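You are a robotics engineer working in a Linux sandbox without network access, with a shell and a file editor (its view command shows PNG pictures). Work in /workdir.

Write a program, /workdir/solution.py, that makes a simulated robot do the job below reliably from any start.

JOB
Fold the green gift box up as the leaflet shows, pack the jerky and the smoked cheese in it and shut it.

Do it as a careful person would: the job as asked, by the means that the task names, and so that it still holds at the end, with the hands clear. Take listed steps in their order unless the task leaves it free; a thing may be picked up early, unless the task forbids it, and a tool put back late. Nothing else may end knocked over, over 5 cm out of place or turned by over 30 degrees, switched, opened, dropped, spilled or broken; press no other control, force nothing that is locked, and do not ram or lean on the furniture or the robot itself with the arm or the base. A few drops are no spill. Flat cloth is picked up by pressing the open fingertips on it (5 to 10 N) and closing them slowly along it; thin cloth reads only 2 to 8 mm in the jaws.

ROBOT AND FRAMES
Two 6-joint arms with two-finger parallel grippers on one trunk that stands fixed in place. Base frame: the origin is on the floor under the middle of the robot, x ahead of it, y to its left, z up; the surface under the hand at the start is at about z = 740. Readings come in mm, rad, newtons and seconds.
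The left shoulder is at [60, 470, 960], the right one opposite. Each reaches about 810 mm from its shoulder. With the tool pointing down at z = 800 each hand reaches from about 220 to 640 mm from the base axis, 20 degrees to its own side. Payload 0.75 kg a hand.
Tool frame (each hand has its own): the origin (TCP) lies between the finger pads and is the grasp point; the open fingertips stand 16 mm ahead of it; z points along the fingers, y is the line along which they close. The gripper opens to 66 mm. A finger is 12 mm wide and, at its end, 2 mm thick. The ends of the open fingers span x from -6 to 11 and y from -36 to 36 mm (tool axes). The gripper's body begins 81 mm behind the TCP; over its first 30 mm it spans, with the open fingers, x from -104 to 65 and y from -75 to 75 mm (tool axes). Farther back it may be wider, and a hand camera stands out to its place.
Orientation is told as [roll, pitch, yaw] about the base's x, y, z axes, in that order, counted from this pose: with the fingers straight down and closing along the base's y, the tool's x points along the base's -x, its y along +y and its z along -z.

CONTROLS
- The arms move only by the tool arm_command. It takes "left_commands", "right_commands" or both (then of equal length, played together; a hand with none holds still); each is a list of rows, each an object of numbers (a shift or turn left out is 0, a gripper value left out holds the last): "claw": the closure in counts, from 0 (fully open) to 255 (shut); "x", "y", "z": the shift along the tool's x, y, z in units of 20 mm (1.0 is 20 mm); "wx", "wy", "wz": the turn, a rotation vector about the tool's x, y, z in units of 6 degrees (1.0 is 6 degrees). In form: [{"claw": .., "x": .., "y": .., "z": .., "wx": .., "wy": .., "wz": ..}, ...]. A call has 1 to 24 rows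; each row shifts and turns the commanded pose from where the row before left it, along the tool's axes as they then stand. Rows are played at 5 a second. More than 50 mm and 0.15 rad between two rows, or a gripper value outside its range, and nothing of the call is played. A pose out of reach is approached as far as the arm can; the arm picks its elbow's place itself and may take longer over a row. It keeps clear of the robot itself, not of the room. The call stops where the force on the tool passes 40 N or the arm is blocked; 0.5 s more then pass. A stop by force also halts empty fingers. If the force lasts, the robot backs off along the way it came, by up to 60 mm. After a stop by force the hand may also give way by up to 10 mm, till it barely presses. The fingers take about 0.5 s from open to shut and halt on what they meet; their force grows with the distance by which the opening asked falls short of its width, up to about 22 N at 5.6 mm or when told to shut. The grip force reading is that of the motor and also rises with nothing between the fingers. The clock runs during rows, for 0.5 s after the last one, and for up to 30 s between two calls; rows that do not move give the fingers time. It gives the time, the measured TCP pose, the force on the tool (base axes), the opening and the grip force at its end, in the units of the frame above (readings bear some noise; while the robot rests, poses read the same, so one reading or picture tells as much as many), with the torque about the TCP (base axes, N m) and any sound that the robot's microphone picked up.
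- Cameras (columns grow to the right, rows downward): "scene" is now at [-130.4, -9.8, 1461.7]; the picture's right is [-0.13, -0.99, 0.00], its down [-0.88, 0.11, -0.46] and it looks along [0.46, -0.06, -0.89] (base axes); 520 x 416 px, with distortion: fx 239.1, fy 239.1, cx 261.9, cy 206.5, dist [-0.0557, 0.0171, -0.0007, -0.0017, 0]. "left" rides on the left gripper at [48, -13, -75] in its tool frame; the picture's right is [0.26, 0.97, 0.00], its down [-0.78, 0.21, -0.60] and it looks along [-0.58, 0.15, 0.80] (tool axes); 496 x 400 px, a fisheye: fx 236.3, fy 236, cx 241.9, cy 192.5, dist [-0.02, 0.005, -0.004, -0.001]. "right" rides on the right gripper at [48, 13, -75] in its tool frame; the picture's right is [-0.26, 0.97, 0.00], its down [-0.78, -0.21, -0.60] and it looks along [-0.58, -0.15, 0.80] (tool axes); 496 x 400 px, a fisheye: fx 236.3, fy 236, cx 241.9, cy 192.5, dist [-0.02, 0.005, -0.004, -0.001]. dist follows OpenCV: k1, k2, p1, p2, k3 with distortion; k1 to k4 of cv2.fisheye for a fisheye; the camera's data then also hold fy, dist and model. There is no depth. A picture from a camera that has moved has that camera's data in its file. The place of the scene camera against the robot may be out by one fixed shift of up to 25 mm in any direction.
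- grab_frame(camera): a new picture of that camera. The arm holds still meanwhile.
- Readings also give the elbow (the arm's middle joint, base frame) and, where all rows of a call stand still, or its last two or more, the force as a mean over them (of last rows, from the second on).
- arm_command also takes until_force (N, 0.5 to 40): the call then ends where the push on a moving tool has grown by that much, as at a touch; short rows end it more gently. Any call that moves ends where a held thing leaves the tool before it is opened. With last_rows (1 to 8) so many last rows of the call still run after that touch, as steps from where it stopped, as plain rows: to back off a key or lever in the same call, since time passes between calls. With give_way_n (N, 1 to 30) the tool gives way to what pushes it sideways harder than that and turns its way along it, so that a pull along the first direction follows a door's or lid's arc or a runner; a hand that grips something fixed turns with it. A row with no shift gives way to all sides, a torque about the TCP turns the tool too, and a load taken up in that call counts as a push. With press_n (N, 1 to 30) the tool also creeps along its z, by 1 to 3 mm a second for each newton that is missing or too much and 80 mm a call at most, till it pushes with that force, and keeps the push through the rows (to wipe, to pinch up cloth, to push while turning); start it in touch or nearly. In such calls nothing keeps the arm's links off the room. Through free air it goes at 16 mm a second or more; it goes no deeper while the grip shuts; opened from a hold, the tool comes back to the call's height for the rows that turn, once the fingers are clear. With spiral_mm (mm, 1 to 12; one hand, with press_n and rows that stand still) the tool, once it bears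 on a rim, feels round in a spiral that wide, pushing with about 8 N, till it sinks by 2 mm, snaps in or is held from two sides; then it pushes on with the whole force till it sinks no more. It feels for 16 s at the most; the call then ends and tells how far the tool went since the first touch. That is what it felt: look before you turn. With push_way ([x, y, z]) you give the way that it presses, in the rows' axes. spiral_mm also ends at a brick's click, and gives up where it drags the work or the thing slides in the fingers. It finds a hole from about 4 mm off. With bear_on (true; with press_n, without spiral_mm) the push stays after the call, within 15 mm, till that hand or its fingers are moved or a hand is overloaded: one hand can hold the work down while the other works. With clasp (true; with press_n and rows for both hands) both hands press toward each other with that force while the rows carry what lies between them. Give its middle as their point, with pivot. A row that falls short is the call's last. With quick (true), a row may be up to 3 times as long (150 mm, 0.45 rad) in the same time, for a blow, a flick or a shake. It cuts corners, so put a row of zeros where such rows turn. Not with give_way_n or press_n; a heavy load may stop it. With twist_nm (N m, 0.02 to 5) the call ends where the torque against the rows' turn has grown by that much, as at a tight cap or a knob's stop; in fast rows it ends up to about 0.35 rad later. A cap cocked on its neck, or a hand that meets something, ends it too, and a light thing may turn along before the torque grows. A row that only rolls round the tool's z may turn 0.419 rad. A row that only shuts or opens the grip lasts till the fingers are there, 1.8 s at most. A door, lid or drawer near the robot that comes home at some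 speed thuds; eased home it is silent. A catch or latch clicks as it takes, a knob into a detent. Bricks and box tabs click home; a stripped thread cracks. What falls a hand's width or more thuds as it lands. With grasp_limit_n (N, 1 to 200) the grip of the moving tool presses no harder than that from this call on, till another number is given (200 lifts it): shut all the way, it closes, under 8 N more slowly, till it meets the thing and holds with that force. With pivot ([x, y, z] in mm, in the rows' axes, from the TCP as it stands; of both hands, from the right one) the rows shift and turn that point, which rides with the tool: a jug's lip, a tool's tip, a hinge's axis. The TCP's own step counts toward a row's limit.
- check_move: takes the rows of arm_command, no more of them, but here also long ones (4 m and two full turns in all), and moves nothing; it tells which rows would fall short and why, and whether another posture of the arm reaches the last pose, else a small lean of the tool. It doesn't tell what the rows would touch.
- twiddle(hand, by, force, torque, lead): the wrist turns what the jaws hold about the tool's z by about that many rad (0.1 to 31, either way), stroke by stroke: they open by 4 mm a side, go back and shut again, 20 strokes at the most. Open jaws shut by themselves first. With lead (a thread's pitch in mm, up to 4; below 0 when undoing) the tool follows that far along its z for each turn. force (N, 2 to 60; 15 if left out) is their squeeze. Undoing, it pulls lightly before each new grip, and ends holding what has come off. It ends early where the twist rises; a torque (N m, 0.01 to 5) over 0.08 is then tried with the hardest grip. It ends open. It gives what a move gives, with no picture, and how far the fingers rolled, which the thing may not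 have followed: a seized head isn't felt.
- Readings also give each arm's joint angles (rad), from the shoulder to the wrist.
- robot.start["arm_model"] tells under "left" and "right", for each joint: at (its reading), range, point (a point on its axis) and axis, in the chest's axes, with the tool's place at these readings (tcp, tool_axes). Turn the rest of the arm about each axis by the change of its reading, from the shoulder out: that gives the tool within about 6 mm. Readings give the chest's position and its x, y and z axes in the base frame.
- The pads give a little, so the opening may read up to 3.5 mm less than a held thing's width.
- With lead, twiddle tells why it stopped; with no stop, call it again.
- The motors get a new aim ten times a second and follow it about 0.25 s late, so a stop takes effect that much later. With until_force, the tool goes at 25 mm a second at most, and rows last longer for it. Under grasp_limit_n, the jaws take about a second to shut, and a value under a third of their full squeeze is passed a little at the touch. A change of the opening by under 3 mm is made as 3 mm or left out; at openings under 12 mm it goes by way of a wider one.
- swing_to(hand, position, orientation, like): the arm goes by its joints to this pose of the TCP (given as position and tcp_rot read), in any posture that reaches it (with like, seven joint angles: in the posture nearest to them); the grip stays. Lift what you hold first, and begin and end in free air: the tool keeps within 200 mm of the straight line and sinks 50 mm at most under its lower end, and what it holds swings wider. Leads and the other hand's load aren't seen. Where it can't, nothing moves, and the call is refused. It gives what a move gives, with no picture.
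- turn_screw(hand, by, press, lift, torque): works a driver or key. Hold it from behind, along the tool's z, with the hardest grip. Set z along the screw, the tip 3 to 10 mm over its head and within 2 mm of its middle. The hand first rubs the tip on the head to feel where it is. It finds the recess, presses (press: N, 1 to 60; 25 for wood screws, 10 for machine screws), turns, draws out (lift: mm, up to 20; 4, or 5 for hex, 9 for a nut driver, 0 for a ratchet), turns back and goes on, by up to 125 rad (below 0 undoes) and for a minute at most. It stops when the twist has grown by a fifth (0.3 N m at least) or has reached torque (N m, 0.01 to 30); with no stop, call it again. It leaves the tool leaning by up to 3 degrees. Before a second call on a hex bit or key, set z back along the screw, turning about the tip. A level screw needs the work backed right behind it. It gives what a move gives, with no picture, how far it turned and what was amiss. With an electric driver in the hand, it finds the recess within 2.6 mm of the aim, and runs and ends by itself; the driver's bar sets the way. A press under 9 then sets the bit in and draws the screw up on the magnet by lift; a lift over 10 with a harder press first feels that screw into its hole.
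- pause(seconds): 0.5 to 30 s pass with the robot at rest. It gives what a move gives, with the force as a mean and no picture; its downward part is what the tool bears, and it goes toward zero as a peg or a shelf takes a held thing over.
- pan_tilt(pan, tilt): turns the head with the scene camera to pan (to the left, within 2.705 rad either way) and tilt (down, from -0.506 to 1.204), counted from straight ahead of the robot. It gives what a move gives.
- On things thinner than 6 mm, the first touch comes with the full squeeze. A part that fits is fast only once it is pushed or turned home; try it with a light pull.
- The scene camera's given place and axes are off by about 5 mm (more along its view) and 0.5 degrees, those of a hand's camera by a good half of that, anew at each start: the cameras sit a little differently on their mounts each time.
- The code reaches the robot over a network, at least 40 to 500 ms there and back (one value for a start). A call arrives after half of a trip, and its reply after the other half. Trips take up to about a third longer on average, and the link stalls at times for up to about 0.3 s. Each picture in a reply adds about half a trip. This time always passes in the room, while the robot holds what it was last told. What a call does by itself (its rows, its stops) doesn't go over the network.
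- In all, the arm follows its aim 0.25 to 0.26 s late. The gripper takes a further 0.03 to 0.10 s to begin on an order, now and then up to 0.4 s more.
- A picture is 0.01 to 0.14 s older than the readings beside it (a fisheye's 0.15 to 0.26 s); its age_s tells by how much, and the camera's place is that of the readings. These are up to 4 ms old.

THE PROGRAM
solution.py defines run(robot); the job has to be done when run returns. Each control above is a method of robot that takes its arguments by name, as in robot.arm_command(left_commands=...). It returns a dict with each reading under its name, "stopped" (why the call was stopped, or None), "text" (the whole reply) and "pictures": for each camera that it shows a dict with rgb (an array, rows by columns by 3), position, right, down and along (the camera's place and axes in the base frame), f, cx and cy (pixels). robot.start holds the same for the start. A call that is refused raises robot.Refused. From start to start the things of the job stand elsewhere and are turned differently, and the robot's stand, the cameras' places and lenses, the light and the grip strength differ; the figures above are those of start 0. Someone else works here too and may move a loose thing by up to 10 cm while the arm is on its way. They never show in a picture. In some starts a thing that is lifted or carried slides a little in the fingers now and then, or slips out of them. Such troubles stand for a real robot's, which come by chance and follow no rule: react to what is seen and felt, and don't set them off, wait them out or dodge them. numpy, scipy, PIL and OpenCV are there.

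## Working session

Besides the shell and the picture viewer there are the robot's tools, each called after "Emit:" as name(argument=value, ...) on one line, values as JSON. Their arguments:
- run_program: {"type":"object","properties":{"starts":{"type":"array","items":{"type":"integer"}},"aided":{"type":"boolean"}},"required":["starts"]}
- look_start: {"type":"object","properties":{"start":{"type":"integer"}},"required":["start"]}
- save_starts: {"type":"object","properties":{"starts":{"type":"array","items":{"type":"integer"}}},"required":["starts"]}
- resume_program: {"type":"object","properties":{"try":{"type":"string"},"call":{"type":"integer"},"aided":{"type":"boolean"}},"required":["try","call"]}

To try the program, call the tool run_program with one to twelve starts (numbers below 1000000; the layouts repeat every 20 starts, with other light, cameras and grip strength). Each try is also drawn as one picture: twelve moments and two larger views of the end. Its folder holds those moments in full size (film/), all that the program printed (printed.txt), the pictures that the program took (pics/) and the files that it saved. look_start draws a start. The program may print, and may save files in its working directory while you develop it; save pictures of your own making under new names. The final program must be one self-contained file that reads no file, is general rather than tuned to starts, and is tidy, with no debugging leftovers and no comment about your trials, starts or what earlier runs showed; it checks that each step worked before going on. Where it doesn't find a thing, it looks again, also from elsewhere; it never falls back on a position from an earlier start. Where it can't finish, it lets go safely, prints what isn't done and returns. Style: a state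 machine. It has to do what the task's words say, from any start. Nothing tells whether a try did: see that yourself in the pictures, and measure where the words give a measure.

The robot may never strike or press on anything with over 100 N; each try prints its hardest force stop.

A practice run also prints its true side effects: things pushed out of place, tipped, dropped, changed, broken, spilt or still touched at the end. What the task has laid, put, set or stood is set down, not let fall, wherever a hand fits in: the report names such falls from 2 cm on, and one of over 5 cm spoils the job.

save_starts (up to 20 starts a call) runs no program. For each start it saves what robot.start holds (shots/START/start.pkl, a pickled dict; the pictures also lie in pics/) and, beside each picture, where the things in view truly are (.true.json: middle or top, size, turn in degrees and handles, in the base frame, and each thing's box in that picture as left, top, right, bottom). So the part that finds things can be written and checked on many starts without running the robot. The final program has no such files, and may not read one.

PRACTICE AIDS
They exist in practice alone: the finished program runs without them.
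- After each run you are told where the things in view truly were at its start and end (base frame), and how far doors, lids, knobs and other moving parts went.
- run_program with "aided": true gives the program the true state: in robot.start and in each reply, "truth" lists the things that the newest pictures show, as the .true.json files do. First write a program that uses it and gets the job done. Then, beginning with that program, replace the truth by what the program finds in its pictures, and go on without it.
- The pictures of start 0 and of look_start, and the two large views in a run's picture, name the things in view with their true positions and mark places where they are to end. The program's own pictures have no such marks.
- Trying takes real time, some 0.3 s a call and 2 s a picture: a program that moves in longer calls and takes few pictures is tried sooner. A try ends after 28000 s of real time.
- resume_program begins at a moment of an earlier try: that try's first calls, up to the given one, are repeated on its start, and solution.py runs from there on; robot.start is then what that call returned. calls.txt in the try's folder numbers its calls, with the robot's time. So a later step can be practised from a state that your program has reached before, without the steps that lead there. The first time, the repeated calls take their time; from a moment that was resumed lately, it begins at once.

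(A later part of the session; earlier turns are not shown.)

```bash
cd /workdir; ls; ls dev dev/parts; wc -l dev/parts/*; cat dev/parts/1_base.py
```

```text
dev
fit004.pkl
m_left.png
m_scene_a.png
m_scene_b.png
mosaic.png
pics
runs
shots
solution.py
start0
v.png
dev:
__pycache__
an1.py
an2.py
an3.py
an4.py
an5.py
an6.py
an7.py
an8.py
an9.py
build.py
cal0.pkl
cal0.py
cam.py
clear.py
dry.py
dry2.py
ed.py
geo.py
lg.sh
lib0.py
lib1.py
lib2.py
lib3.py
lk.py
mont.py
parts
prog.py
resume.txt
s1.py
stage_front.py
stage_sides_ears.py
t1.py
t2.py
wrap.py

dev/parts:
1_base.py
2_vision.py
3_motion.py
4_job.py
  222 dev/parts/1_base.py
  341 dev/parts/2_vision.py
  236 dev/parts/3_motion.py
  853 dev/parts/4_job.py
 1652 total
"""Fold the green gift box as its leaflet shows, pack the jerky and the cheese, and shut it.

The job is a state machine (class Job). It works through two helpers: Estimate fits a
jointed model of the box to the green outline in the pictures, and learns on the flat
blank how far arms and cameras are off; Rig turns fingertip paths into commands for the
soft arms.

Lengths are in mm, forces in N, angles of the box in degrees. The box frame has its origin
on the table under the middle of the box's floor; V points to the lid, U along the lid's
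hinge, away from the robot, and Z up.
"""
import re
from collections import Counter, namedtuple

import cv2
import numpy as np
from scipy.ndimage import map_coordinates
from scipy.spatial import cKDTree
from scipy.spatial.transform import Rotation

U, V, Z = np.eye(3)
NO_FORCE = np.zeros(3)
TABLE = 740.0
PLATE_EDGE, PLATE_TOP = 165.0, 820.0      # the robot's own base plate
TIP = 16.0                                # fingertips ahead of the TCP
OPEN = 66.0


class Trouble(Exception):
    """A step did not go as planned."""


# ---------------------------------------------------------------- geometry

def sin(degrees):
    return np.sin(np.radians(degrees))


def cos(degrees):
    return np.cos(np.radians(degrees))


def vec(*values):
    return np.array(values, float)


def unit(v):
    return np.asarray(v, float) / np.linalg.norm(v)


def ramp(x, zero, one):
    return np.clip((x - zero) / (one - zero), 0, 1)


def spin(rotation_vector):
    return Rotation.from_rotvec(rotation_vector).as_matrix()


def turn(axis, degrees):
    return spin(unit(axis) * np.radians(degrees))


def turn_between(a, b):
    """The rotation vector, in the axes a, that takes them to the axes b."""
    return Rotation.from_matrix(a.T @ b).as_rotvec()


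def heading(azimuth):
    return cos(azimuth) * U + sin(azimuth) * V


def rising(elevation):
    """The direction that rises from V toward Z, and beyond toward -V."""
    return cos(elevation) * V + sin(elevation) * Z


def tool(fingers, jaws):
    """Tool axes with the fingers along one direction, closing as nearly as can be along another."""
    z = unit(fingers)
    y = unit(jaws - z * (jaws @ z))
    return np.stack([np.cross(y, z), y, z], 1)


def leaning(azimuth, lean, jaws):
    """Tool axes with the fingers down and the wrist leaning toward an azimuth."""
    return tool(-sin(lean) * heading(azimuth) - cos(lean) * Z, jaws)


def from_behind(elevation):
    """Tool axes for a hand that comes from the lid's side, one finger above the other."""
    return tool(-rising(elevation), -rising(elevation + 90))


# ---------------------------------------------------------------- the box and the food

Panel = namedtuple("Panel", "parent hinge outward outline")
Pack = namedtuple("Pack", "length width height slot")

CARD = 3.0
SIDE_HINGE, SIDE_HEIGHT, EAR_HINGE = 86.5, 53.2, 78.3
FRONT_HINGE, INNER_HINGE, INNER_HEIGHT = -81.6, -141.3, 50.2
WING_HINGE, FLAP_HINGE = 81.6, 287.7
FAR, NEAR = 1, -1
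FRONT, BACK = -1, 1
PACKS = {"smoked cheese": Pack(100, 44, 22, 31), "jerky": Pack(112, 50, 20, -30)}


def blank_panels():
    """The panels as they lie in the flat blank, each after the one that it hangs on."""
    def mirrored(half):
        return half + [(-u, v) for u, v in reversed(half)]

    panels = {
        "floor": (None, (0, 0), V, mirrored([(86.5, -81.6), (86.5, 81.7)])),
        "front": ("floor", (0, FRONT_HINGE), -V, mirrored([(88, -134.7), (88, -81.6)])),
        "top": ("front", (0, -134.7), -V, mirrored([(85, -141.3), (86, -134.7)])),
        "inner": ("top", (0, INNER_HINGE), -V, mirrored(
            [(30, -191.5), (32, -194.3), (62, -194.3), (64, -191.5), (81.5, -191.5), (84, -141.3)])),
        "back": ("floor", (0, 81.7), V, mirrored([(86, 81.7), (86, 134.7)])),
        "lid": ("back", (0, 134.7), V, mirrored([(81.6, 134.7), (81.6, FLAP_HINGE)])),
        "flap": ("lid", (0, FLAP_HINGE), V, mirrored([(76.5, FLAP_HINGE), (65, 331)])),
    }
    side = [(86.5, -78.3), (139.7, -78.3), (139.7, 78.3), (86.5, 78.3)]
    ear = [(89.5, 78.3), (138, 78.3), (138, 119), (128, 137), (89.5, 137)]
    wing = [(81.6, 140.5), (90, 142), (103, 151), (115, 168), (126.5, 190), (126.5, 265), (81.6, 281)]
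    for su in (FAR, NEAR):
        panels["side", su] = ("floor", (su * SIDE_HINGE, 0), su * U, [(su * u, v) for u, v in side])
        panels["wing", su] = ("lid", (su * WING_HINGE, 0), su * U, [(su * u, v) for u, v in wing])
        for sv in (FRONT, BACK):
            panels["ear", su, sv] = (("side", su), (0, sv * EAR_HINGE), sv * V,
                                     [(su * u, sv * v) for u, v in ear])
    return {name: Panel(parent, vec(*hinge, CARD / 2), outward, np.array(outline, float))
            for name, (parent, hinge, outward, outline) in panels.items()}


def rim(outline, spacing=5.0):
    """Points round a flat outline, at mid-thickness, and the outline's direction at each."""
    points, directions = [], []
    for a, b in zip(outline, np.roll(outline, -1, 0)):
        count = int(np.ceil(np.linalg.norm(b - a) / spacing))
        for t in (np.arange(count) + 0.5) / count:
            points.append([*(a + (b - a) * t), CARD / 2])
            directions.append([*unit(b - a), 0])
    return np.array(points), np.array(directions)


PANELS = blank_panels()
HINGES = [name for name in PANELS if name != "floor"]
RIMS = {name: rim(panel.outline) for name, panel in PANELS.items()}


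def on_inner_wall(front, top, inner, reach, proud=CARD / 2):
    """The point on the inner wall's outer face, reach from its hinge, at these three folds."""
    def along(angle):
        return rising(180 - angle)
    return (FRONT_HINGE * V + CARD / 2 * Z + 53.1 * along(front) + 6.6 * along(front + top)
            + reach * along(front + top + inner) + proud * along(front + top + inner - 90))


def on_lid(back, lid, v):
    """The point on the lid's middle line that lies at v in the flat blank."""
    return 81.7 * V + CARD / 2 * Z + 53 * rising(back) + (v - 134.7) * rising(back + lid)


# ---------------------------------------------------------------- the arms

JOINTS = [0, 1, 3, 4, 5, 6]               # the third reading is a fixed joint
FINGERS_DOWN = np.diag([-1.0, 1.0, -1.0])


def read_pose(reply, hand):
    angles = Rotation.from_euler("xyz", reply[hand + "_tcp_rot"])
    return vec(*reply[hand + "_position"]), angles.as_matrix() @ FINGERS_DOWN


class Chain:
    """The kinematics of one arm, from its joint readings to its TCP."""

    def __init__(self, start, hand):
        model, chest = start["arm_model"][hand], vec(*start["chest position"])
        self.at = np.array(model["at"])[JOINTS]
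        self.limits = np.array(model["range"])[JOINTS]
        self.points = np.array(model["point"])[JOINTS] + chest
        self.axes = np.array([unit(model["axis"][i]) for i in JOINTS])
        self.tcp = chest + model["tcp"]
        self.tool_axes = Rotation.from_matrix(np.array(model["tool_axes"]).T).as_matrix()

    def forward(self, q):
        """The TCP's position and axes, its Jacobian, and a point on each joint's axis."""
        rotation, shift, axes, points = np.eye(3), np.zeros(3), [], []
        for step, axis, point in zip(spin(self.axes * (q - self.at)[:, None]), self.axes, self.points):
            axes.append(rotation @ axis)
            points.append(rotation @ point + shift)
            shift = shift + rotation @ (point - step @ point)
            rotation = rotation @ step
        position, axes, points = rotation @ self.tcp + shift, np.array(axes), np.array(points)
        jacobian = np.vstack([np.cross(axes, position - points).T, axes.T])
        return position, rotation @ self.tool_axes, jacobian, points

    def inverse(self, position, axes, q):
        """The joint angles near q for a pose of the TCP, and by how much they miss it."""
        weights = vec(1, 1, 1, 200, 200, 200)
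        for _ in range(80):
            now, now_axes, jacobian, _ = self.forward(q)
            error = np.r_[position - now, now_axes @ turn_between(now_axes, axes)] * weights
            miss = np.linalg.norm(error)
            if miss < 0.01:
                break
            jacobian = jacobian * weights[:, None]
            step = np.linalg.solve(jacobian.T @ jacobian + np.eye(6) * (4 + 10 * miss), jacobian.T @ error)
            q = np.clip(q + step / max(1, np.abs(step).max() / 0.3), *self.limits.T)
        return q, miss

    def posture(self, position, axes):
        """Like inverse, in the posture with the least twist of the forearm."""
        def bearing(point):
            return np.arctan2(*(point - self.points[0])[1::-1])
        waist = self.at[0] + (bearing(position) - bearing(self.tcp)) * self.axes[0, 2]
        found = [self.inverse(position, axes, vec(waist, 0.3, 1.2, 0, 1.6, roll)) for roll in (0, -2, 2)]
        return min(found, key=lambda f: 10 * f[1] + abs(f[0][3]))
```

```bash
cd /workdir; cat dev/parts/3_motion.py
```

```text
# ---------------------------------------------------------------- moving

# A pose of the point between the fingertips, the force to push with there and the jaws' gap.
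Way = namedtuple("Way", "point axes force gap", defaults=(NO_FORCE, None))


def by_finger(point, axes, gap, finger, force=NO_FORCE):
    """The way that puts one fingertip (+1 or -1 along the tool's y) on a point."""
    return Way(point - finger * gap / 2 * axes[:, 1], axes, force, gap)


def shifted(way, shift):
    return way._replace(point=way.point + shift)


class Arm:
    """One soft arm: where it is, where it is meant to be, and the command that gets it there."""

    STIFFNESS = vec(43, 265, 227, 78, 37, 10.4)           # N m / rad
    SAG = vec(0, 2.61, 3.0, 6.74, 2.32, 0)                # mrad per 100 mm of the hand's lever
    FRICTION = vec(4.6, 0.2, 6.2, 2.1, 1.8, 5.2)          # mrad
    LOAD_FRICTION = vec(0, 2.54, 0.51, 0, 0, 0)           # mrad per 100 mm of the hand's lever

    def __init__(self, name, estimate, reply):
        self.name, self.estimate, self.chain = name, estimate, estimate.chains[name]
        self.read(reply)
        self.gap = OPEN
        self.reset(read_pose(reply, name))

    def read(self, reply):
        joints = np.array(reply[self.name + "_joint angles"])[JOINTS]
        self.q, _ = self.chain.inverse(*read_pose(reply, self.name), joints)
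        self.opening = reply[self.name + "_opening"]

    def reset(self, commanded):
        self.commanded, self.aim = commanded, self.q.copy()
        self.sliding, self.push, self.pressing = np.zeros(6), NO_FORCE, False

    def tip(self, q):
        """The true pose of the fingertips when the joints read q."""
        errors = self.estimate.x[Estimate.ARMS[self.name]]
        position, axes, _, _ = self.chain.forward(q + errors[:6])
        return position + errors[12:] + TIP * axes[:, 2], axes

    def joints(self, point, axes, near=None):
        """The joint readings at which the fingertips truly have a pose, or None if out of reach."""
        errors = self.estimate.x[Estimate.ARMS[self.name]]
        position = point - errors[12:] - TIP * axes[:, 2]
        if near is None:
            q, miss = self.chain.posture(position, axes)
        else:
            q, miss = self.chain.inverse(position, axes, near + errors[:6])
        return q - errors[:6] if miss < 8 else None

    def yielding(self, force):
        """By how much the joints give way when the fingertips push with a force."""
        _, axes, jacobian, _ = self.chain.forward(self.aim)
        return (jacobian[:3].T + np.cross(jacobian[3:].T, TIP * axes[:, 2])) @ force / 1000 / self.STIFFNESS

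    def lag(self):
        """By how much weight and friction keep the joints from their command."""
        position, axes, jacobian, points = self.chain.forward(self.aim)
        levers = np.cross(jacobian[3:].T, position - 100 * axes[:, 2] - points)[:, 2] / 100
        lag = levers * self.SAG + self.sliding * (self.FRICTION + np.abs(levers) * self.LOAD_FRICTION)
        lag[1] += 2.6 * np.cross(jacobian[3:, 1], points[2] - points[1])[2] / 100
        return lag / 1000

    def row(self, step=None):
        """The row of arm_command for a step (joints, push, gap), or for staying as meant."""
        if step is not None:
            if not self.pressing:
                self.sliding = np.clip(self.sliding + (step[0] - self.aim) / 0.0015, -1, 1)
            self.aim, self.push, self.gap = step
        position, axes, _, _ = self.chain.forward(self.aim + self.lag() + self.yielding(self.push))
        old_position, old_axes = self.commanded
        shift, twist = old_axes.T @ (position - old_position), turn_between(old_axes, axes)
        excess = max(1, np.linalg.norm(shift) / 49, np.linalg.norm(twist) / 0.148)
        shift, twist = shift / excess, twist / excess
        self.commanded = old_position + old_axes @ shift, old_axes @ spin(twist)
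        values = np.r_[shift / 20, np.degrees(twist) / 6, 255 * np.clip(1 - self.gap / OPEN, 0, 1)]
        return dict(zip(("x", "y", "z", "wx", "wy", "wz", "claw"), values.tolist()))


class Rig:
    """The robot as the job uses it. Ways are given in the frame last set with use()."""

    def __init__(self, robot):
        self.robot = robot
        self.estimate = Estimate(robot.start)
        self.arms = [Arm(hand, self.estimate, robot.start) for hand in ("left", "right")]
        self.clicks, self.last_view = 0, None
        self.use(vec(0, 0, 0))

    def use(self, pose):
        self.origin, self.rotation = vec(*pose[:2], TABLE), turn(Z, pose[2])

    def call(self, control, **arguments):
        try:
            reply = getattr(self.robot, control)(**arguments)
        except self.robot.Refused as refusal:
            raise Trouble(f"{control} was refused: {refusal}") from refusal
        if "left_position" in reply:
            for arm in self.arms:
                arm.read(reply)
        self.clicks += sum(line.count("click") for line in reply["text"].splitlines() if line.startswith("heard"))
        return reply

    def pause(self, seconds):
        self.call("pause", seconds=seconds)

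    def picture(self, camera):
        arm = next((arm for arm in self.arms if arm.name == camera), None)
        picture = self.call("grab_frame", camera=camera)["pictures"][camera]
        self.last_view = self.estimate.view(camera, picture, arm.q if arm else None)
        return self.last_view

    def to_base(self, way):
        return self.origin + self.rotation @ way.point, self.rotation @ way.axes

    def way_at(self, arm, q):
        point, axes = arm.tip(q)
        return Way(self.rotation.T @ (point - self.origin), self.rotation.T @ axes)

    def here(self, arm):
        """Where the fingertips are meant to be."""
        return self.way_at(arm, arm.aim)

    def felt(self, arm):
        """Where the joint readings put the fingertips."""
        return self.way_at(arm, arm.q).point

    def plan(self, arm, ways, step=30, angle=0.1):
        """The steps that take the fingertips along straight lines through the ways."""
        (point, axes), push, gap, q, steps = arm.tip(arm.aim), arm.push, arm.gap, arm.aim, []
        for way in ways:
            new_point, new_axes = self.to_base(way)
            new_push, new_gap = self.rotation @ way.force, gap if way.gap is None else way.gap
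            twist = turn_between(axes, new_axes)
            moving = int(max(1, np.ceil(np.linalg.norm(new_point - point) / step), np.ceil(np.linalg.norm(twist) / angle)))
            count = int(max(moving, np.ceil(np.linalg.norm(new_push - push) / 4)))
            for i in range(1, count + 1):
                t = min(i / moving, 1)
                q = arm.joints(point + (new_point - point) * t, axes @ spin(twist * t), q)
                if q is None:
                    raise Trouble(f"the {arm.name} hand cannot reach {new_point.round()}")
                steps.append((q, push + (new_push - push) * i / count, gap + (new_gap - gap) * i / count))
            point, axes, push, gap = new_point, new_axes, new_push, new_gap
        return steps

    def play(self, plans, wait=1, carrying=False, **options):
        """Plays the steps of one or both arms. Card that is let go on purpose is no reason to stop."""
        total, done, resumed = max(map(len, plans.values())), 0, 0
        while done < total:
            arms, count = self.arms if resumed else list(plans), min(16, total - done)
            rows, states = {arm: [] for arm in arms}, []
            for i in range(done, done + count + (wait if done + count == total else 0)):
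                for arm in arms:
                    rows[arm].append(arm.row(plans[arm][i] if i < len(plans.get(arm, ())) else None))
                states.append([(arm.aim, arm.sliding) for arm in arms])
            reply = self.call("arm_command", **{arm.name + "_commands": rows[arm] for arm in arms}, **options)
            if not reply["stopped"]:
                done += count
                continue
            row = re.search(r"row (\d+)", reply["stopped"])
            if "left the tool" not in reply["stopped"] or carrying or not row or resumed > 5:
                for arm in self.arms:
                    arm.reset(read_pose(reply, arm.name))
                raise Trouble("the move was stopped: " + reply["stopped"])
            played = min(int(row.group(1)), count) - 1
            for arm, state in zip(arms, states[played]):
                arm.aim, arm.sliding = state
            for arm in self.arms:
                arm.commanded = read_pose(reply, arm.name)
            done, resumed = done + played, resumed + 1

    def go(self, arm, ways, step=30, angle=0.1, **options):
        self.play({arm: self.plan(arm, ways, step, angle)}, **options)

    def go_both(self, left_ways, right_ways, step=30, **options):
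        self.play({arm: self.plan(arm, ways, step) for arm, ways in zip(self.arms, (left_ways, right_ways))}, **options)

    def travel(self, arm, way, **options):
        """Goes straight to a way through free air, turning the tool the way round that the wrist can."""
        point, axes = self.to_base(way)
        goal, start = arm.joints(point, axes), self.here(arm).point
        if goal is None:
            raise Trouble(f"the {arm.name} hand cannot reach {point.round()}")
        def axes_at(t):
            return self.way_at(arm, arm.aim + (goal - arm.aim) * t).axes
        samples = [axes_at(t) for t in np.linspace(0, 1, 21)]
        sweep = 20 * max(np.linalg.norm(turn_between(a, b)) for a, b in zip(samples, samples[1:]))
        count = int(max(sweep / 0.13, np.linalg.norm(way.point - start) / 40)) + 1
        arm.pressing = False
        self.go(arm, [Way(start + (way.point - start) * t, axes_at(t), gap=way.gap)
                      for t in np.arange(1, count + 1) / count], 45, 0.145, **options)

    def grip(self, arm, limit=200, wait=3, force=NO_FORCE):
        """Shuts the jaws where the hand is and gives the opening that they stop at."""
        self.go(arm, [self.here(arm)._replace(force=force, gap=0)], wait=wait, grasp_limit_n=limit)
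        return arm.opening

    def open(self, arm, gap=OPEN):
        self.go(arm, [self.here(arm)._replace(gap=gap)], wait=2)

    def lift(self, arm, height):
        """Takes the push away and goes straight up."""
        here = self.here(arm)
        if arm.push.any():
            self.go(arm, [here], wait=0)
        arm.pressing = False
        self.go(arm, [shifted(here, height * Z)], wait=0)

    def press(self, arm, way, force):
        """Sets the fingertips down at a way and presses there, going lower until they bear."""
        arm.pressing = False
        if self.here(arm).point[2] > way.point[2] + 15:
            self.go(arm, [shifted(way, 14 * Z)], 25, wait=0)
        self.go(arm, [way], 5, wait=0)
        arm.pressing, arm.sliding = True, 0.3 * arm.sliding
        for _ in range(3):
            self.go(arm, [way._replace(force=-force * Z)])
            unhindered = way.point[2] - self.way_at(arm, arm.aim + arm.yielding(arm.push)).point[2]
            if way.point[2] - self.felt(arm)[2] < 0.45 * unhindered:
                return
            way = way._replace(point=vec(*way.point[:2], self.felt(arm)[2]))
        raise Trouble(f"the {arm.name} hand found nothing to press on")

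    def take_up(self, arm):
        """Makes the robot's commanded pose known, from a little above where the hand is."""
        position, axes, _, _ = arm.chain.forward(arm.q)
        position = position + 12 * Z
        self.call("swing_to", hand=arm.name, position=position.tolist(),
                  orientation=Rotation.from_matrix(axes @ FINGERS_DOWN).as_euler("xyz").tolist())
        arm.reset((position, axes))
```

```bash
cd /workdir; sed -n 1,430p dev/parts/4_job.py
```

```text
# ---------------------------------------------------------------- the job

def facing(azimuth, lean_azimuth=0, lean=0):
    """Tool axes whose camera looks down toward an azimuth, the wrist then leaning as told."""
    return turn(heading(lean_azimuth + 90), lean) @ tool(-Z, heading(azimuth + 90))


def over_front(u, v, z, lean, gap, force=NO_FORCE, pitch=0, finger=-1):
    """A way for the right hand, leaning back from the front wall, by its outer or inner fingertip."""
    axes = leaning(-90, lean, V)
    return by_finger(vec(u, v, z), turn(axes[:, 1], -pitch) @ axes, gap, finger, force)


def astride_front(u, z, gap, down=0, pitch=6, tilt=0):
    """A way astride the finished front wall, which may tip the box about the wall's foot."""
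    way, tipped, foot = over_front(u, -78.3 - gap / 2, z, 0, gap, -down * Z, pitch), turn(U, tilt), -83.1 * V
    return way._replace(point=foot + tipped @ (way.point - foot), axes=tipped @ way.axes)


def behind_lid(v, z, elevation, force=NO_FORCE):
    """A way for the open left hand behind the lid, by its upper fingertip."""
    return by_finger(vec(0, v, z), from_behind(elevation), OPEN, -1, force)


def against_lid(ajar, reach, elevation, force=NO_FORCE):
    """The same with that fingertip on the lid, which stands ajar by so many degrees."""
    point = on_lid(90, 90 - ajar, 134.7 + reach) - 2.5 * rising(270 - ajar)
    return behind_lid(point[1], point[2], elevation, force)


def footprint(pack, place, margin_along=0, margin_across=0):
    """Points that cover a pack lying at x, y, yaw."""
    along = np.linspace(-1, 1, 15)[:, None, None] * (pack.length / 2 + margin_along) * heading(place[2])
    across = np.linspace(-1, 1, 9)[None, :, None] * (pack.width / 2 + margin_across) * heading(place[2] + 90)
    return (vec(*place[:2], 0) + along + across).reshape(-1, 3)


class Job:
    """The state machine. A state is a method and its arguments.

    A state that ends leads on to the next one of STATES, or to the one that it returns. One
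    that raises Trouble is tried again after the hands have let go, up to TRIES times.
    """

    STATES = [
        ("find_blank",), ("calibrate", "right"), ("calibrate", "left"), ("lay_out",), ("make_room",),
        ("loosen_inner_wall",), ("raise_side", FAR), ("raise_side", NEAR),
        ("fold_ears", FAR), ("fold_ears", NEAR),
        ("crease_front",), ("roll_front",), ("latch_front",),
        ("raise_back",), ("fold_wing", NEAR), ("fold_wing", FAR), ("fold_flap",),
        ("pack", "smoked cheese"), ("pack", "jerky"), ("shut_lid",), ("press_lid",),
    ]
    TRIES = 4
    RESTS = {"left": Way(vec(290, 420, 220), facing(-20), gap=OPEN),
             "right": Way(vec(310, -320, 200), facing(50), gap=OPEN)}

    def __init__(self, robot):
        self.rig = Rig(robot)
        self.box = self.rig.estimate
        self.left, self.right = self.rig.arms
        self.leaflet = None
        self.done = set()

    def run(self, state=STATES[0]):
        tries = Counter()
        while state:
            tries[state] += 1
            if tries[state] > self.TRIES:
                undone = self.STATES[self.STATES.index(state):]
                print("Not done:", ", ".join(" ".join(map(str, s)) for s in undone))
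                return
            try:
                following = self.STATES[self.STATES.index(state) + 1:] + [None]
                detour = getattr(self, state[0])(*state[1:])
                self.done.add(state)
                state = detour or following[0]
            except Trouble as trouble:
                print(f"{state[0]}: {trouble}")
                self.let_go()
        print("The box is folded, packed and shut.")

    # ---- what all states use

    def let_go(self):
        """Opens both hands, draws them back along their fingers and takes them out of the way."""
        rig = self.rig
        for arm in rig.arms:
            try:
                arm.pressing = False
                rig.open(arm, min(OPEN, max(arm.opening + 12, 24)))
                here = rig.here(arm)
                if here.point[2] < 200:
                    rig.go(arm, [shifted(here, -60 * here.axes[:, 2])], 20)
                rig.take_up(arm)
                self.rest(arm)
            except Trouble as trouble:
                print(f"letting go: {trouble}")

    def rest(self, arm):
        """Takes a hand up and to its own side, out of the scene camera's way."""
        self.rig.use(vec(0, 0, 0))
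        way, here = self.RESTS[arm.name], self.rig.here(arm)
        if here.point[2] < 110:
            self.rig.lift(arm, 110 - here.point[2])
        self.rig.travel(arm, way, wait=0)
        self.rig.use(self.box.pose)

    def look(self, arm, way=None, unsure=(), needed=True):
        """Finds the box with a hand's camera, from a way if one is given, else with the scene camera."""
        rig = self.rig
        if way is not None:
            rig.travel(arm, way)
        rig.pause(0.5)
        found = self.box.observe(rig.picture(arm.name), unsure)
        if needed and not found and not self.box.observe(rig.picture("scene"), unsure):
            raise Trouble("the box is not to be seen")
        rig.use(self.box.pose)
        return found

    def approach(self, arm, way, unsure=()):
        """Looks from a way near the box, and anew as long as the box turns out to have moved."""
        for _ in range(3):
            before = self.box.pose
            self.box.expect_pose(before)
            self.look(arm, way, unsure)
            if np.linalg.norm((self.box.pose - before) * [1, 1, 2]) < 20:
                return
        raise Trouble("the box does not lie still")

    def overlook(self, unsure=()):
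        """Looks down on the whole box with the left hand."""
        self.approach(self.left, Way(vec(-50, 90, 150), facing(-55), gap=OPEN), unsure)

    def is_at(self, x, y):
        return bool(np.all(np.abs(self.box.pose - [x, y, 0]) < [7, 12, 4]))

    @property
    def work_x(self):
        """How far from the robot the box is worked on, with room for the hands before the leaflet."""
        return np.clip(self.leaflet - 172, 330, 368)

    # ---- finding things and learning the arms' errors

    def find_blank(self):
        rig = self.rig
        for arm in rig.arms:
            rig.take_up(arm)
            self.rest(arm)
        self.box.expect_pose(vec(380, 100, 0))
        if not self.box.observe(rig.picture("scene"), anywhere=True):
            rig.use(vec(0, 0, 0))
            rig.travel(self.left, Way(vec(290, 180, 300), facing(-30)))
            rig.pause(0.5)
            if not self.box.observe(rig.picture("left"), anywhere=True):
                raise Trouble("the blank is not to be seen")

    def calibrate(self, hand):
        """Looks at the flat blank from many sides with one hand."""
        rig, arm = self.rig, self.left if hand == "left" else self.right
        if arm is self.left:
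            middle = max(self.box.pose[1] + 90, 120)
            views = [(290, 150, 220, facing(-50)), (280, 0, 140, facing(10)), (330, -70, 130, facing(80)),
                     (300, 150, 120, facing(0, 90, 50)), (330, 130, 120, facing(-90, 90, -10)),
                     (360, 140, 120, facing(-170, 90, 40)), (370, 0, 130, facing(-170))]
        else:
            middle = min(self.box.pose[1] - 130, -60)
            views = [(300, -80, 220, facing(60)), (290, 40, 130, facing(10)), (330, 130, 130, facing(-60, -100, 20)),
                     (290, 0, 100, facing(0, -90, 45)), (330, -20, 110, facing(90, -90, 10)),
                     (370, 20, 110, facing(160, -90, 35)), (370, 20, 130, facing(140))]
        seen = 0
        for x, y, z, axes in views:
            rig.use(vec(0, middle, 0))
            seen += self.look(arm, Way(vec(x, y, z), axes), needed=False)
        if seen < 4:
            raise Trouble(f"the {hand} camera saw too little of the blank")
        self.rest(arm)

    def set_finger_on_blank(self, arm):
        """Presses the left fingertips on the flat lid or the right ones on the flat front wall."""
        rig = self.rig
        v, axes = (200, tool(-Z, U)) if arm is self.left else (-110, leaning(-110, 28, -U))
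        rig.use(self.box.pose)
        u = np.clip(350 - rig.to_base(Way(v * V, axes))[0][0], -55, 55)
        self.look(arm, Way(vec(u, v, 90), rig.rotation.T @ axes, gap=OPEN))
        height = CARD + max(6 * axes[2, 0], -11 * axes[2, 0])
        way = Way(vec(u, v, height), rig.rotation.T @ axes, gap=0)
        rig.go(arm, [shifted(way, 50 * Z)], wait=0)
        rig.press(arm, way, 10)
        self.box.touched(arm.name, arm.q, TABLE + height)

    def find_leaflet(self):
        """The x of the foot of the leaflet that stands behind the box."""
        view, xs = self.rig.picture("scene"), np.arange(420.0, 700, 3)
        paper = self.box.from_above(view, view.white, xs, np.arange(0.0, 400, 8), 0) > 0.6
        paper = cv2.erode(paper.astype(np.uint8), np.ones((5, 1)), anchor=(0, 0))
        feet = np.where(paper.any(0), xs[paper.argmax(0)], xs[-1])
        return np.percentile(feet, 12)

    # ---- moving the box

    def drag_blank(self, x, y):
        """Slides the blank over the table with a fingertip of each hand."""
        rig, force = self.rig, 10
        for arm in rig.arms:
            self.set_finger_on_blank(arm)
        start, goal = self.box.pose, vec(x, y, 0)
        count = int(np.linalg.norm((goal - start) * [1, 1, 3.5]) / 12) + 1
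        paths = []
        for arm in rig.arms:
            rig.use(start)
            spot, (last, axes), path = rig.felt(arm), arm.tip(arm.aim), []
            for t in np.arange(1, count + 1) / count:
                rig.use(start + (goal - start) * t)
                point = rig.to_base(Way(spot, axes))[0]
                path.append(Way(point - TABLE * Z, axes, force * (0.45 * unit((point - last) * [1, 1, 0] + 1e-9) - Z)))
                last, arm.pressing = point, False
            paths.append(path + [path[-1]._replace(force=-force * Z), path[-1]._replace(force=NO_FORCE)])
        rig.use(vec(0, 0, 0))
        self.box.expect_pose(goal)
        rig.go_both(*paths, wait=0)
        rig.go_both(*([shifted(rig.here(arm), 110 * Z)] for arm in rig.arms), wait=0)
        self.rest(self.right)

    def carry_by_side(self, x, y):
        """Shifts the half folded box with the left hand, by its near side."""
        rig, left = self.rig, self.left
        way = Way(vec(-SIDE_HINGE, 30, 28), tool(-Z, -U))
        rig.travel(left, shifted(way, 55 * Z)._replace(gap=50), wait=0)
        rig.go(left, [way])
        if rig.grip(left, 15) < 1:
            raise Trouble("the side is not between the fingers")
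        rig.go(left, [shifted(way, 3 * Z)], wait=0)
        self.box.expect_pose(vec(x, y, 0))
        rig.use(self.box.pose)
        rig.go(left, [shifted(way, 3 * Z), way], 15)
        rig.open(left, 50)
        rig.lift(left, 55)

    def carry_by_front(self, x, y):
        """Shifts the box by its front wall, which the right hand holds."""
        rig = self.rig
        way = rig.here(self.right)
        self.box.expect_pose(vec(x, y, 0))
        rig.go(self.right, [way], wait=0)
        rig.use(self.box.pose)
        rig.go(self.right, [way], 15)

    def bring_to(self, x, y, unsure=()):
        """Looks at the open box and shifts it until it lies square at x, y."""
        for _ in range(3):
            self.overlook(unsure)
            if self.is_at(x, y):
                return
            if ("raise_side", NEAR) in self.done:
                self.carry_by_side(x, y)
            else:
                self.drag_blank(x, y)
        raise Trouble("the box does not stay where it is put")

    def side_station(self, su):
        """The far side is folded well before the leaflet, the near one well off the robot's base."""
        return (np.clip(self.leaflet - 185, 310, 385) if su == FAR else 389), 170

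    def lay_out(self):
        self.leaflet = self.find_leaflet()
        self.drag_blank(*self.side_station(FAR))
        self.overlook()
        self.look(self.left, Way(vec(0, -167, 90), tool(-Z, V)), needed=False)
        self.look(self.left, Way(vec(100, 50, 90), tool(-Z, U)), needed=False)
        self.rest(self.left)
        self.look(self.right, Way(vec(-40, -250, 100), leaning(-90, 40, V), gap=OPEN), needed=False)
        self.rest(self.right)
        self.box.observe(self.rig.picture("scene"))
        self.box.end_calibration()

    # ---- the sides and their ears

    def lever_up(self, hinge, outward, length, jaws, start, top, inset=7):
        """Bends a flat panel up: one fingertip presses inside its hinge, the other tips its edge."""
        rig, left, force = self.rig, self.left, 18

        def opened(roll, gap=OPEN, down=0):
            axes = tool(sin(roll) * outward - cos(roll) * Z, jaws * (cos(roll) * outward + sin(roll) * Z))
            return by_finger(hinge - inset * outward + CARD * Z, axes, gap, -jaws, -down * Z)

        def squeezing(roll, down):
            return opened(roll, np.interp(roll, rolls, gaps), down)._replace(gap=0)

        angles = np.arange(start, 110.0)
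        along, up = length * cos(angles) + inset, length * sin(angles) - CARD / 2
        depth = along[0] * sin(2) + up[0] * cos(2)
        gaps = np.sqrt(along ** 2 + up ** 2 - depth ** 2)
        rolls = np.degrees(np.arctan2(up, along) - np.arctan2(depth, gaps))
        rig.press(left, opened(-2), force)
        rig.go(left, [squeezing(-2, force)], 1.5, wait=2, grasp_limit_n=10)
        if not 45 < left.opening < 64:
            raise Trouble("the fingers have not caught the card's edge")
        rig.go(left, [squeezing(roll, force - max(roll, 0) / 12) for roll in np.linspace(-2, top, top // 4 + 2)[1:]], wait=3)
        rig.go(left, [squeezing(top, 5), opened(top, down=2)], wait=0)
        left.pressing = False
        rig.go(left, [shifted(opened(roll), min(8, 4 + 4 * i) * Z)
                      for i, roll in enumerate(np.linspace(top, -2, top // 6 + 2))], angle=0.14, wait=0)

    def loosen_inner_wall(self):
        """Bends the inner wall up a little, so that a finger can get under it later."""
        self.bring_to(*self.side_station(FAR))
        hinge = INNER_HINGE * V
        self.approach(self.left, Way(hinge + [0, -26, 90], tool(-Z, V), gap=OPEN))
        self.lever_up(hinge, -V, INNER_HEIGHT, -1, 0, 30, inset=8)
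        self.lever_up(hinge, -V, INNER_HEIGHT, -1, 7, 42, inset=8)
        self.rig.lift(self.left, 80)
        self.box.expect("inner", 16)

    def sweep_side(self, su, start, top):
        """Pushes a side over with the outer fingertip, so far that it springs back to upright."""
        rig, left, outward = self.rig, self.left, su * U
        hinge, axes = su * SIDE_HINGE * U + 50 * V, tool(-Z, outward)

        def pushing(angle, share=1):
            normal, force = cos(angle) * Z - sin(angle) * outward, np.interp(angle, [start, start + 10, 90, 132, 150], [1, 3, 3, 5, 9])
            if angle <= 90:
                point = (SIDE_HEIGHT * cos(angle) + 1.5) * outward + max(3, SIDE_HEIGHT * sin(angle) - 13) * Z
                return by_finger(hinge + point, axes, OPEN, 1, -share * force * outward)
            point = (SIDE_HEIGHT - 13) * (cos(angle) * outward + sin(angle) * Z) + 1.5 * (Z - normal)
            return by_finger(hinge + point, axes, OPEN, 1, share * force * normal)

        rig.go(left, [pushing(a) for a in np.linspace(start, 90, 8)], 10, wait=0)
        rig.go(left, [pushing(a) for a in (100, 112, 124, 135, 142, 147, top)], 10, wait=2)
        rig.pause(3)
        clear = by_finger(hinge + 16 * outward + (SIDE_HEIGHT + 15) * Z, axes, OPEN, 1)
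        rig.go(left, [pushing(a, 0) for a in (130, 110, 90)] + [clear], 15, wait=0)

    def raise_side(self, su):
        rig, left, side, outward = self.rig, self.left, ("side", su), su * U
        hinge, axes = su * SIDE_HINGE * U + 50 * V, tool(-Z, outward)
        hold, above = Way(vec(0, -65, CARD), leaning(-105, 40, V), gap=0), Way(hinge - 10 * outward + 95 * Z, axes, gap=OPEN)
        self.bring_to(*self.side_station(su))
        rig.travel(left, above, wait=0)
        rig.travel(self.right, shifted(hold, 67 * Z), wait=0)
        rig.press(self.right, hold, 20)
        self.approach(left, above, [side])
        for top in (152, 156, 160):
            angle = self.box.angle(side)
            if angle > 85:
                break
            self.box.expect(side, angle, 20)
            if angle < 15:
                rig.go(left, [shifted(above, 35 * outward - 40 * Z)], wait=0)
                if angle < 7:
                    self.lever_up(hinge, outward, SIDE_HEIGHT, 1, 0, 24)
                self.lever_up(hinge, outward, SIDE_HEIGHT, 1, max(angle, 11), 36)
                angle = 20
            else:
                beside = hinge + (SIDE_HEIGHT * cos(angle) + 10) * outward
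                rig.go(left, [by_finger(beside + z * Z, axes, OPEN, 1)
                              for z in (70, max(5, SIDE_HEIGHT * sin(angle) - 14))], 15)
            self.sweep_side(su, min(angle + 5, 80), top)
            self.box.expect(side, 88)
            for sv in (FRONT, BACK):
                self.box.expect(("ear", su, sv), -20, 10)
            self.look(left, shifted(above, -20 * outward), [side])
        rig.lift(self.right, 60)
        rig.travel(self.right, shifted(hold, vec(0, -160, 80)), wait=0)
        if self.box.angle(side) < 83:
            raise Trouble(f"a side stands at only {self.box.angle(side):.0f} degrees")

    def fold_ear(self, su, sv, top=152):
        rig, left, ear = self.rig, self.left, ("ear", su, sv)

        def holding(angle, up=0, gap=None):
            along = cos(angle) * sv * V - sin(angle) * su * U
            return Way(vec(su * SIDE_HINGE, sv * EAR_HINGE, 32 + up) + 34 * along, tool(-Z, np.cross(su * along, Z)), gap=gap)

        start = max(self.box.angle(ear), -20)
        rig.travel(left, holding(start, 45, 50), wait=0)
        rig.go(left, [holding(start)])
        if rig.grip(left, 15) < 1:
            raise Trouble("an ear is not between the fingers")
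        rig.go(left, [holding(a) for a in np.linspace(start, top, int((top - start) / 8) + 2)[1:]], angle=0.142)
        rig.pause(3)
        held = left.opening > 1
        rig.go(left, [holding(a) for a in np.linspace(top, 90, 9)[1:]], angle=0.142, wait=0)
        rig.open(left, 40)
        rig.lift(left, 45)
        self.box.expect(ear, 85 if held else 40, 3 if held else 20)
        if not held:
            raise Trouble("an ear slipped out of the fingers")

    def fold_ears(self, su):
        rig, ears = self.rig, [("ear", su, sv) for sv in (FRONT, BACK)]
        self.bring_to(self.work_x, 170, unsure=ears)
        hold = Way(vec(max(-su * 65, 290 - self.work_x), -178, CARD), leaning(-85, 29, heading(-su * 42)), gap=0)
        rig.travel(self.right, shifted(hold, 50 * Z), wait=0)
        rig.press(self.right, hold, 18)
        for ear in ears:
            if self.box.angle(ear) < 78:
                self.fold_ear(*ear[1:])
        self.box.expect("inner", 7)
        rig.lift(self.right, 50)
        rig.go(self.right, [shifted(rig.here(self.right), vec(su * 40, -90, 40))], wait=0)

    # ---- the double front wall

    def hold_floor(self):
        way = Way(vec(12, 22, CARD), leaning(90, 33, V), gap=0)
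        if not self.left.pressing:
            self.rig.travel(self.left, shifted(way, 87 * Z), wait=0)
            self.rig.press(self.left, way, 24)

    def look_at_front(self):
        self.approach(self.right, Way(vec(-40, -240, 110), leaning(-90, 35, V), gap=OPEN), ["front", "inner"])

    def crease_front(self):
        """Gets under the inner wall, creases it on the table and lifts the front wall by it."""
        rig, right = self.rig, self.right
        self.bring_to(self.work_x, 115 - 0.7 * (self.work_x - 345))
        self.hold_floor()
        self.look_at_front()

        def under(front, gap=26, force=NO_FORCE):
            return over_front(*on_inner_wall(front, 3, 11, 22), 44, gap, force)

        def holding(front, slope, force=NO_FORCE, reach=22):
            return Way(on_inner_wall(front, 0, slope - front, reach, 0), leaning(-90, 90 - slope, V), force)

        rig.travel(right, over_front(0, -205, 50, 44, 26), wait=0)
        rig.go(right, [over_front(0, -205, 14, 44, 26), over_front(0, -202, 1, 44, 26)], 10)
        rig.go(right, [over_front(0, -168, 1, 44, 26, V)] + [under(f, force=2 * rising(80 - f)) for f in (8, 20, 30)], 9)
        rig.go(right, [under(30, gap) for gap in (14, 3, 0)], wait=3, grasp_limit_n=200)
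        if right.opening < 1:
```

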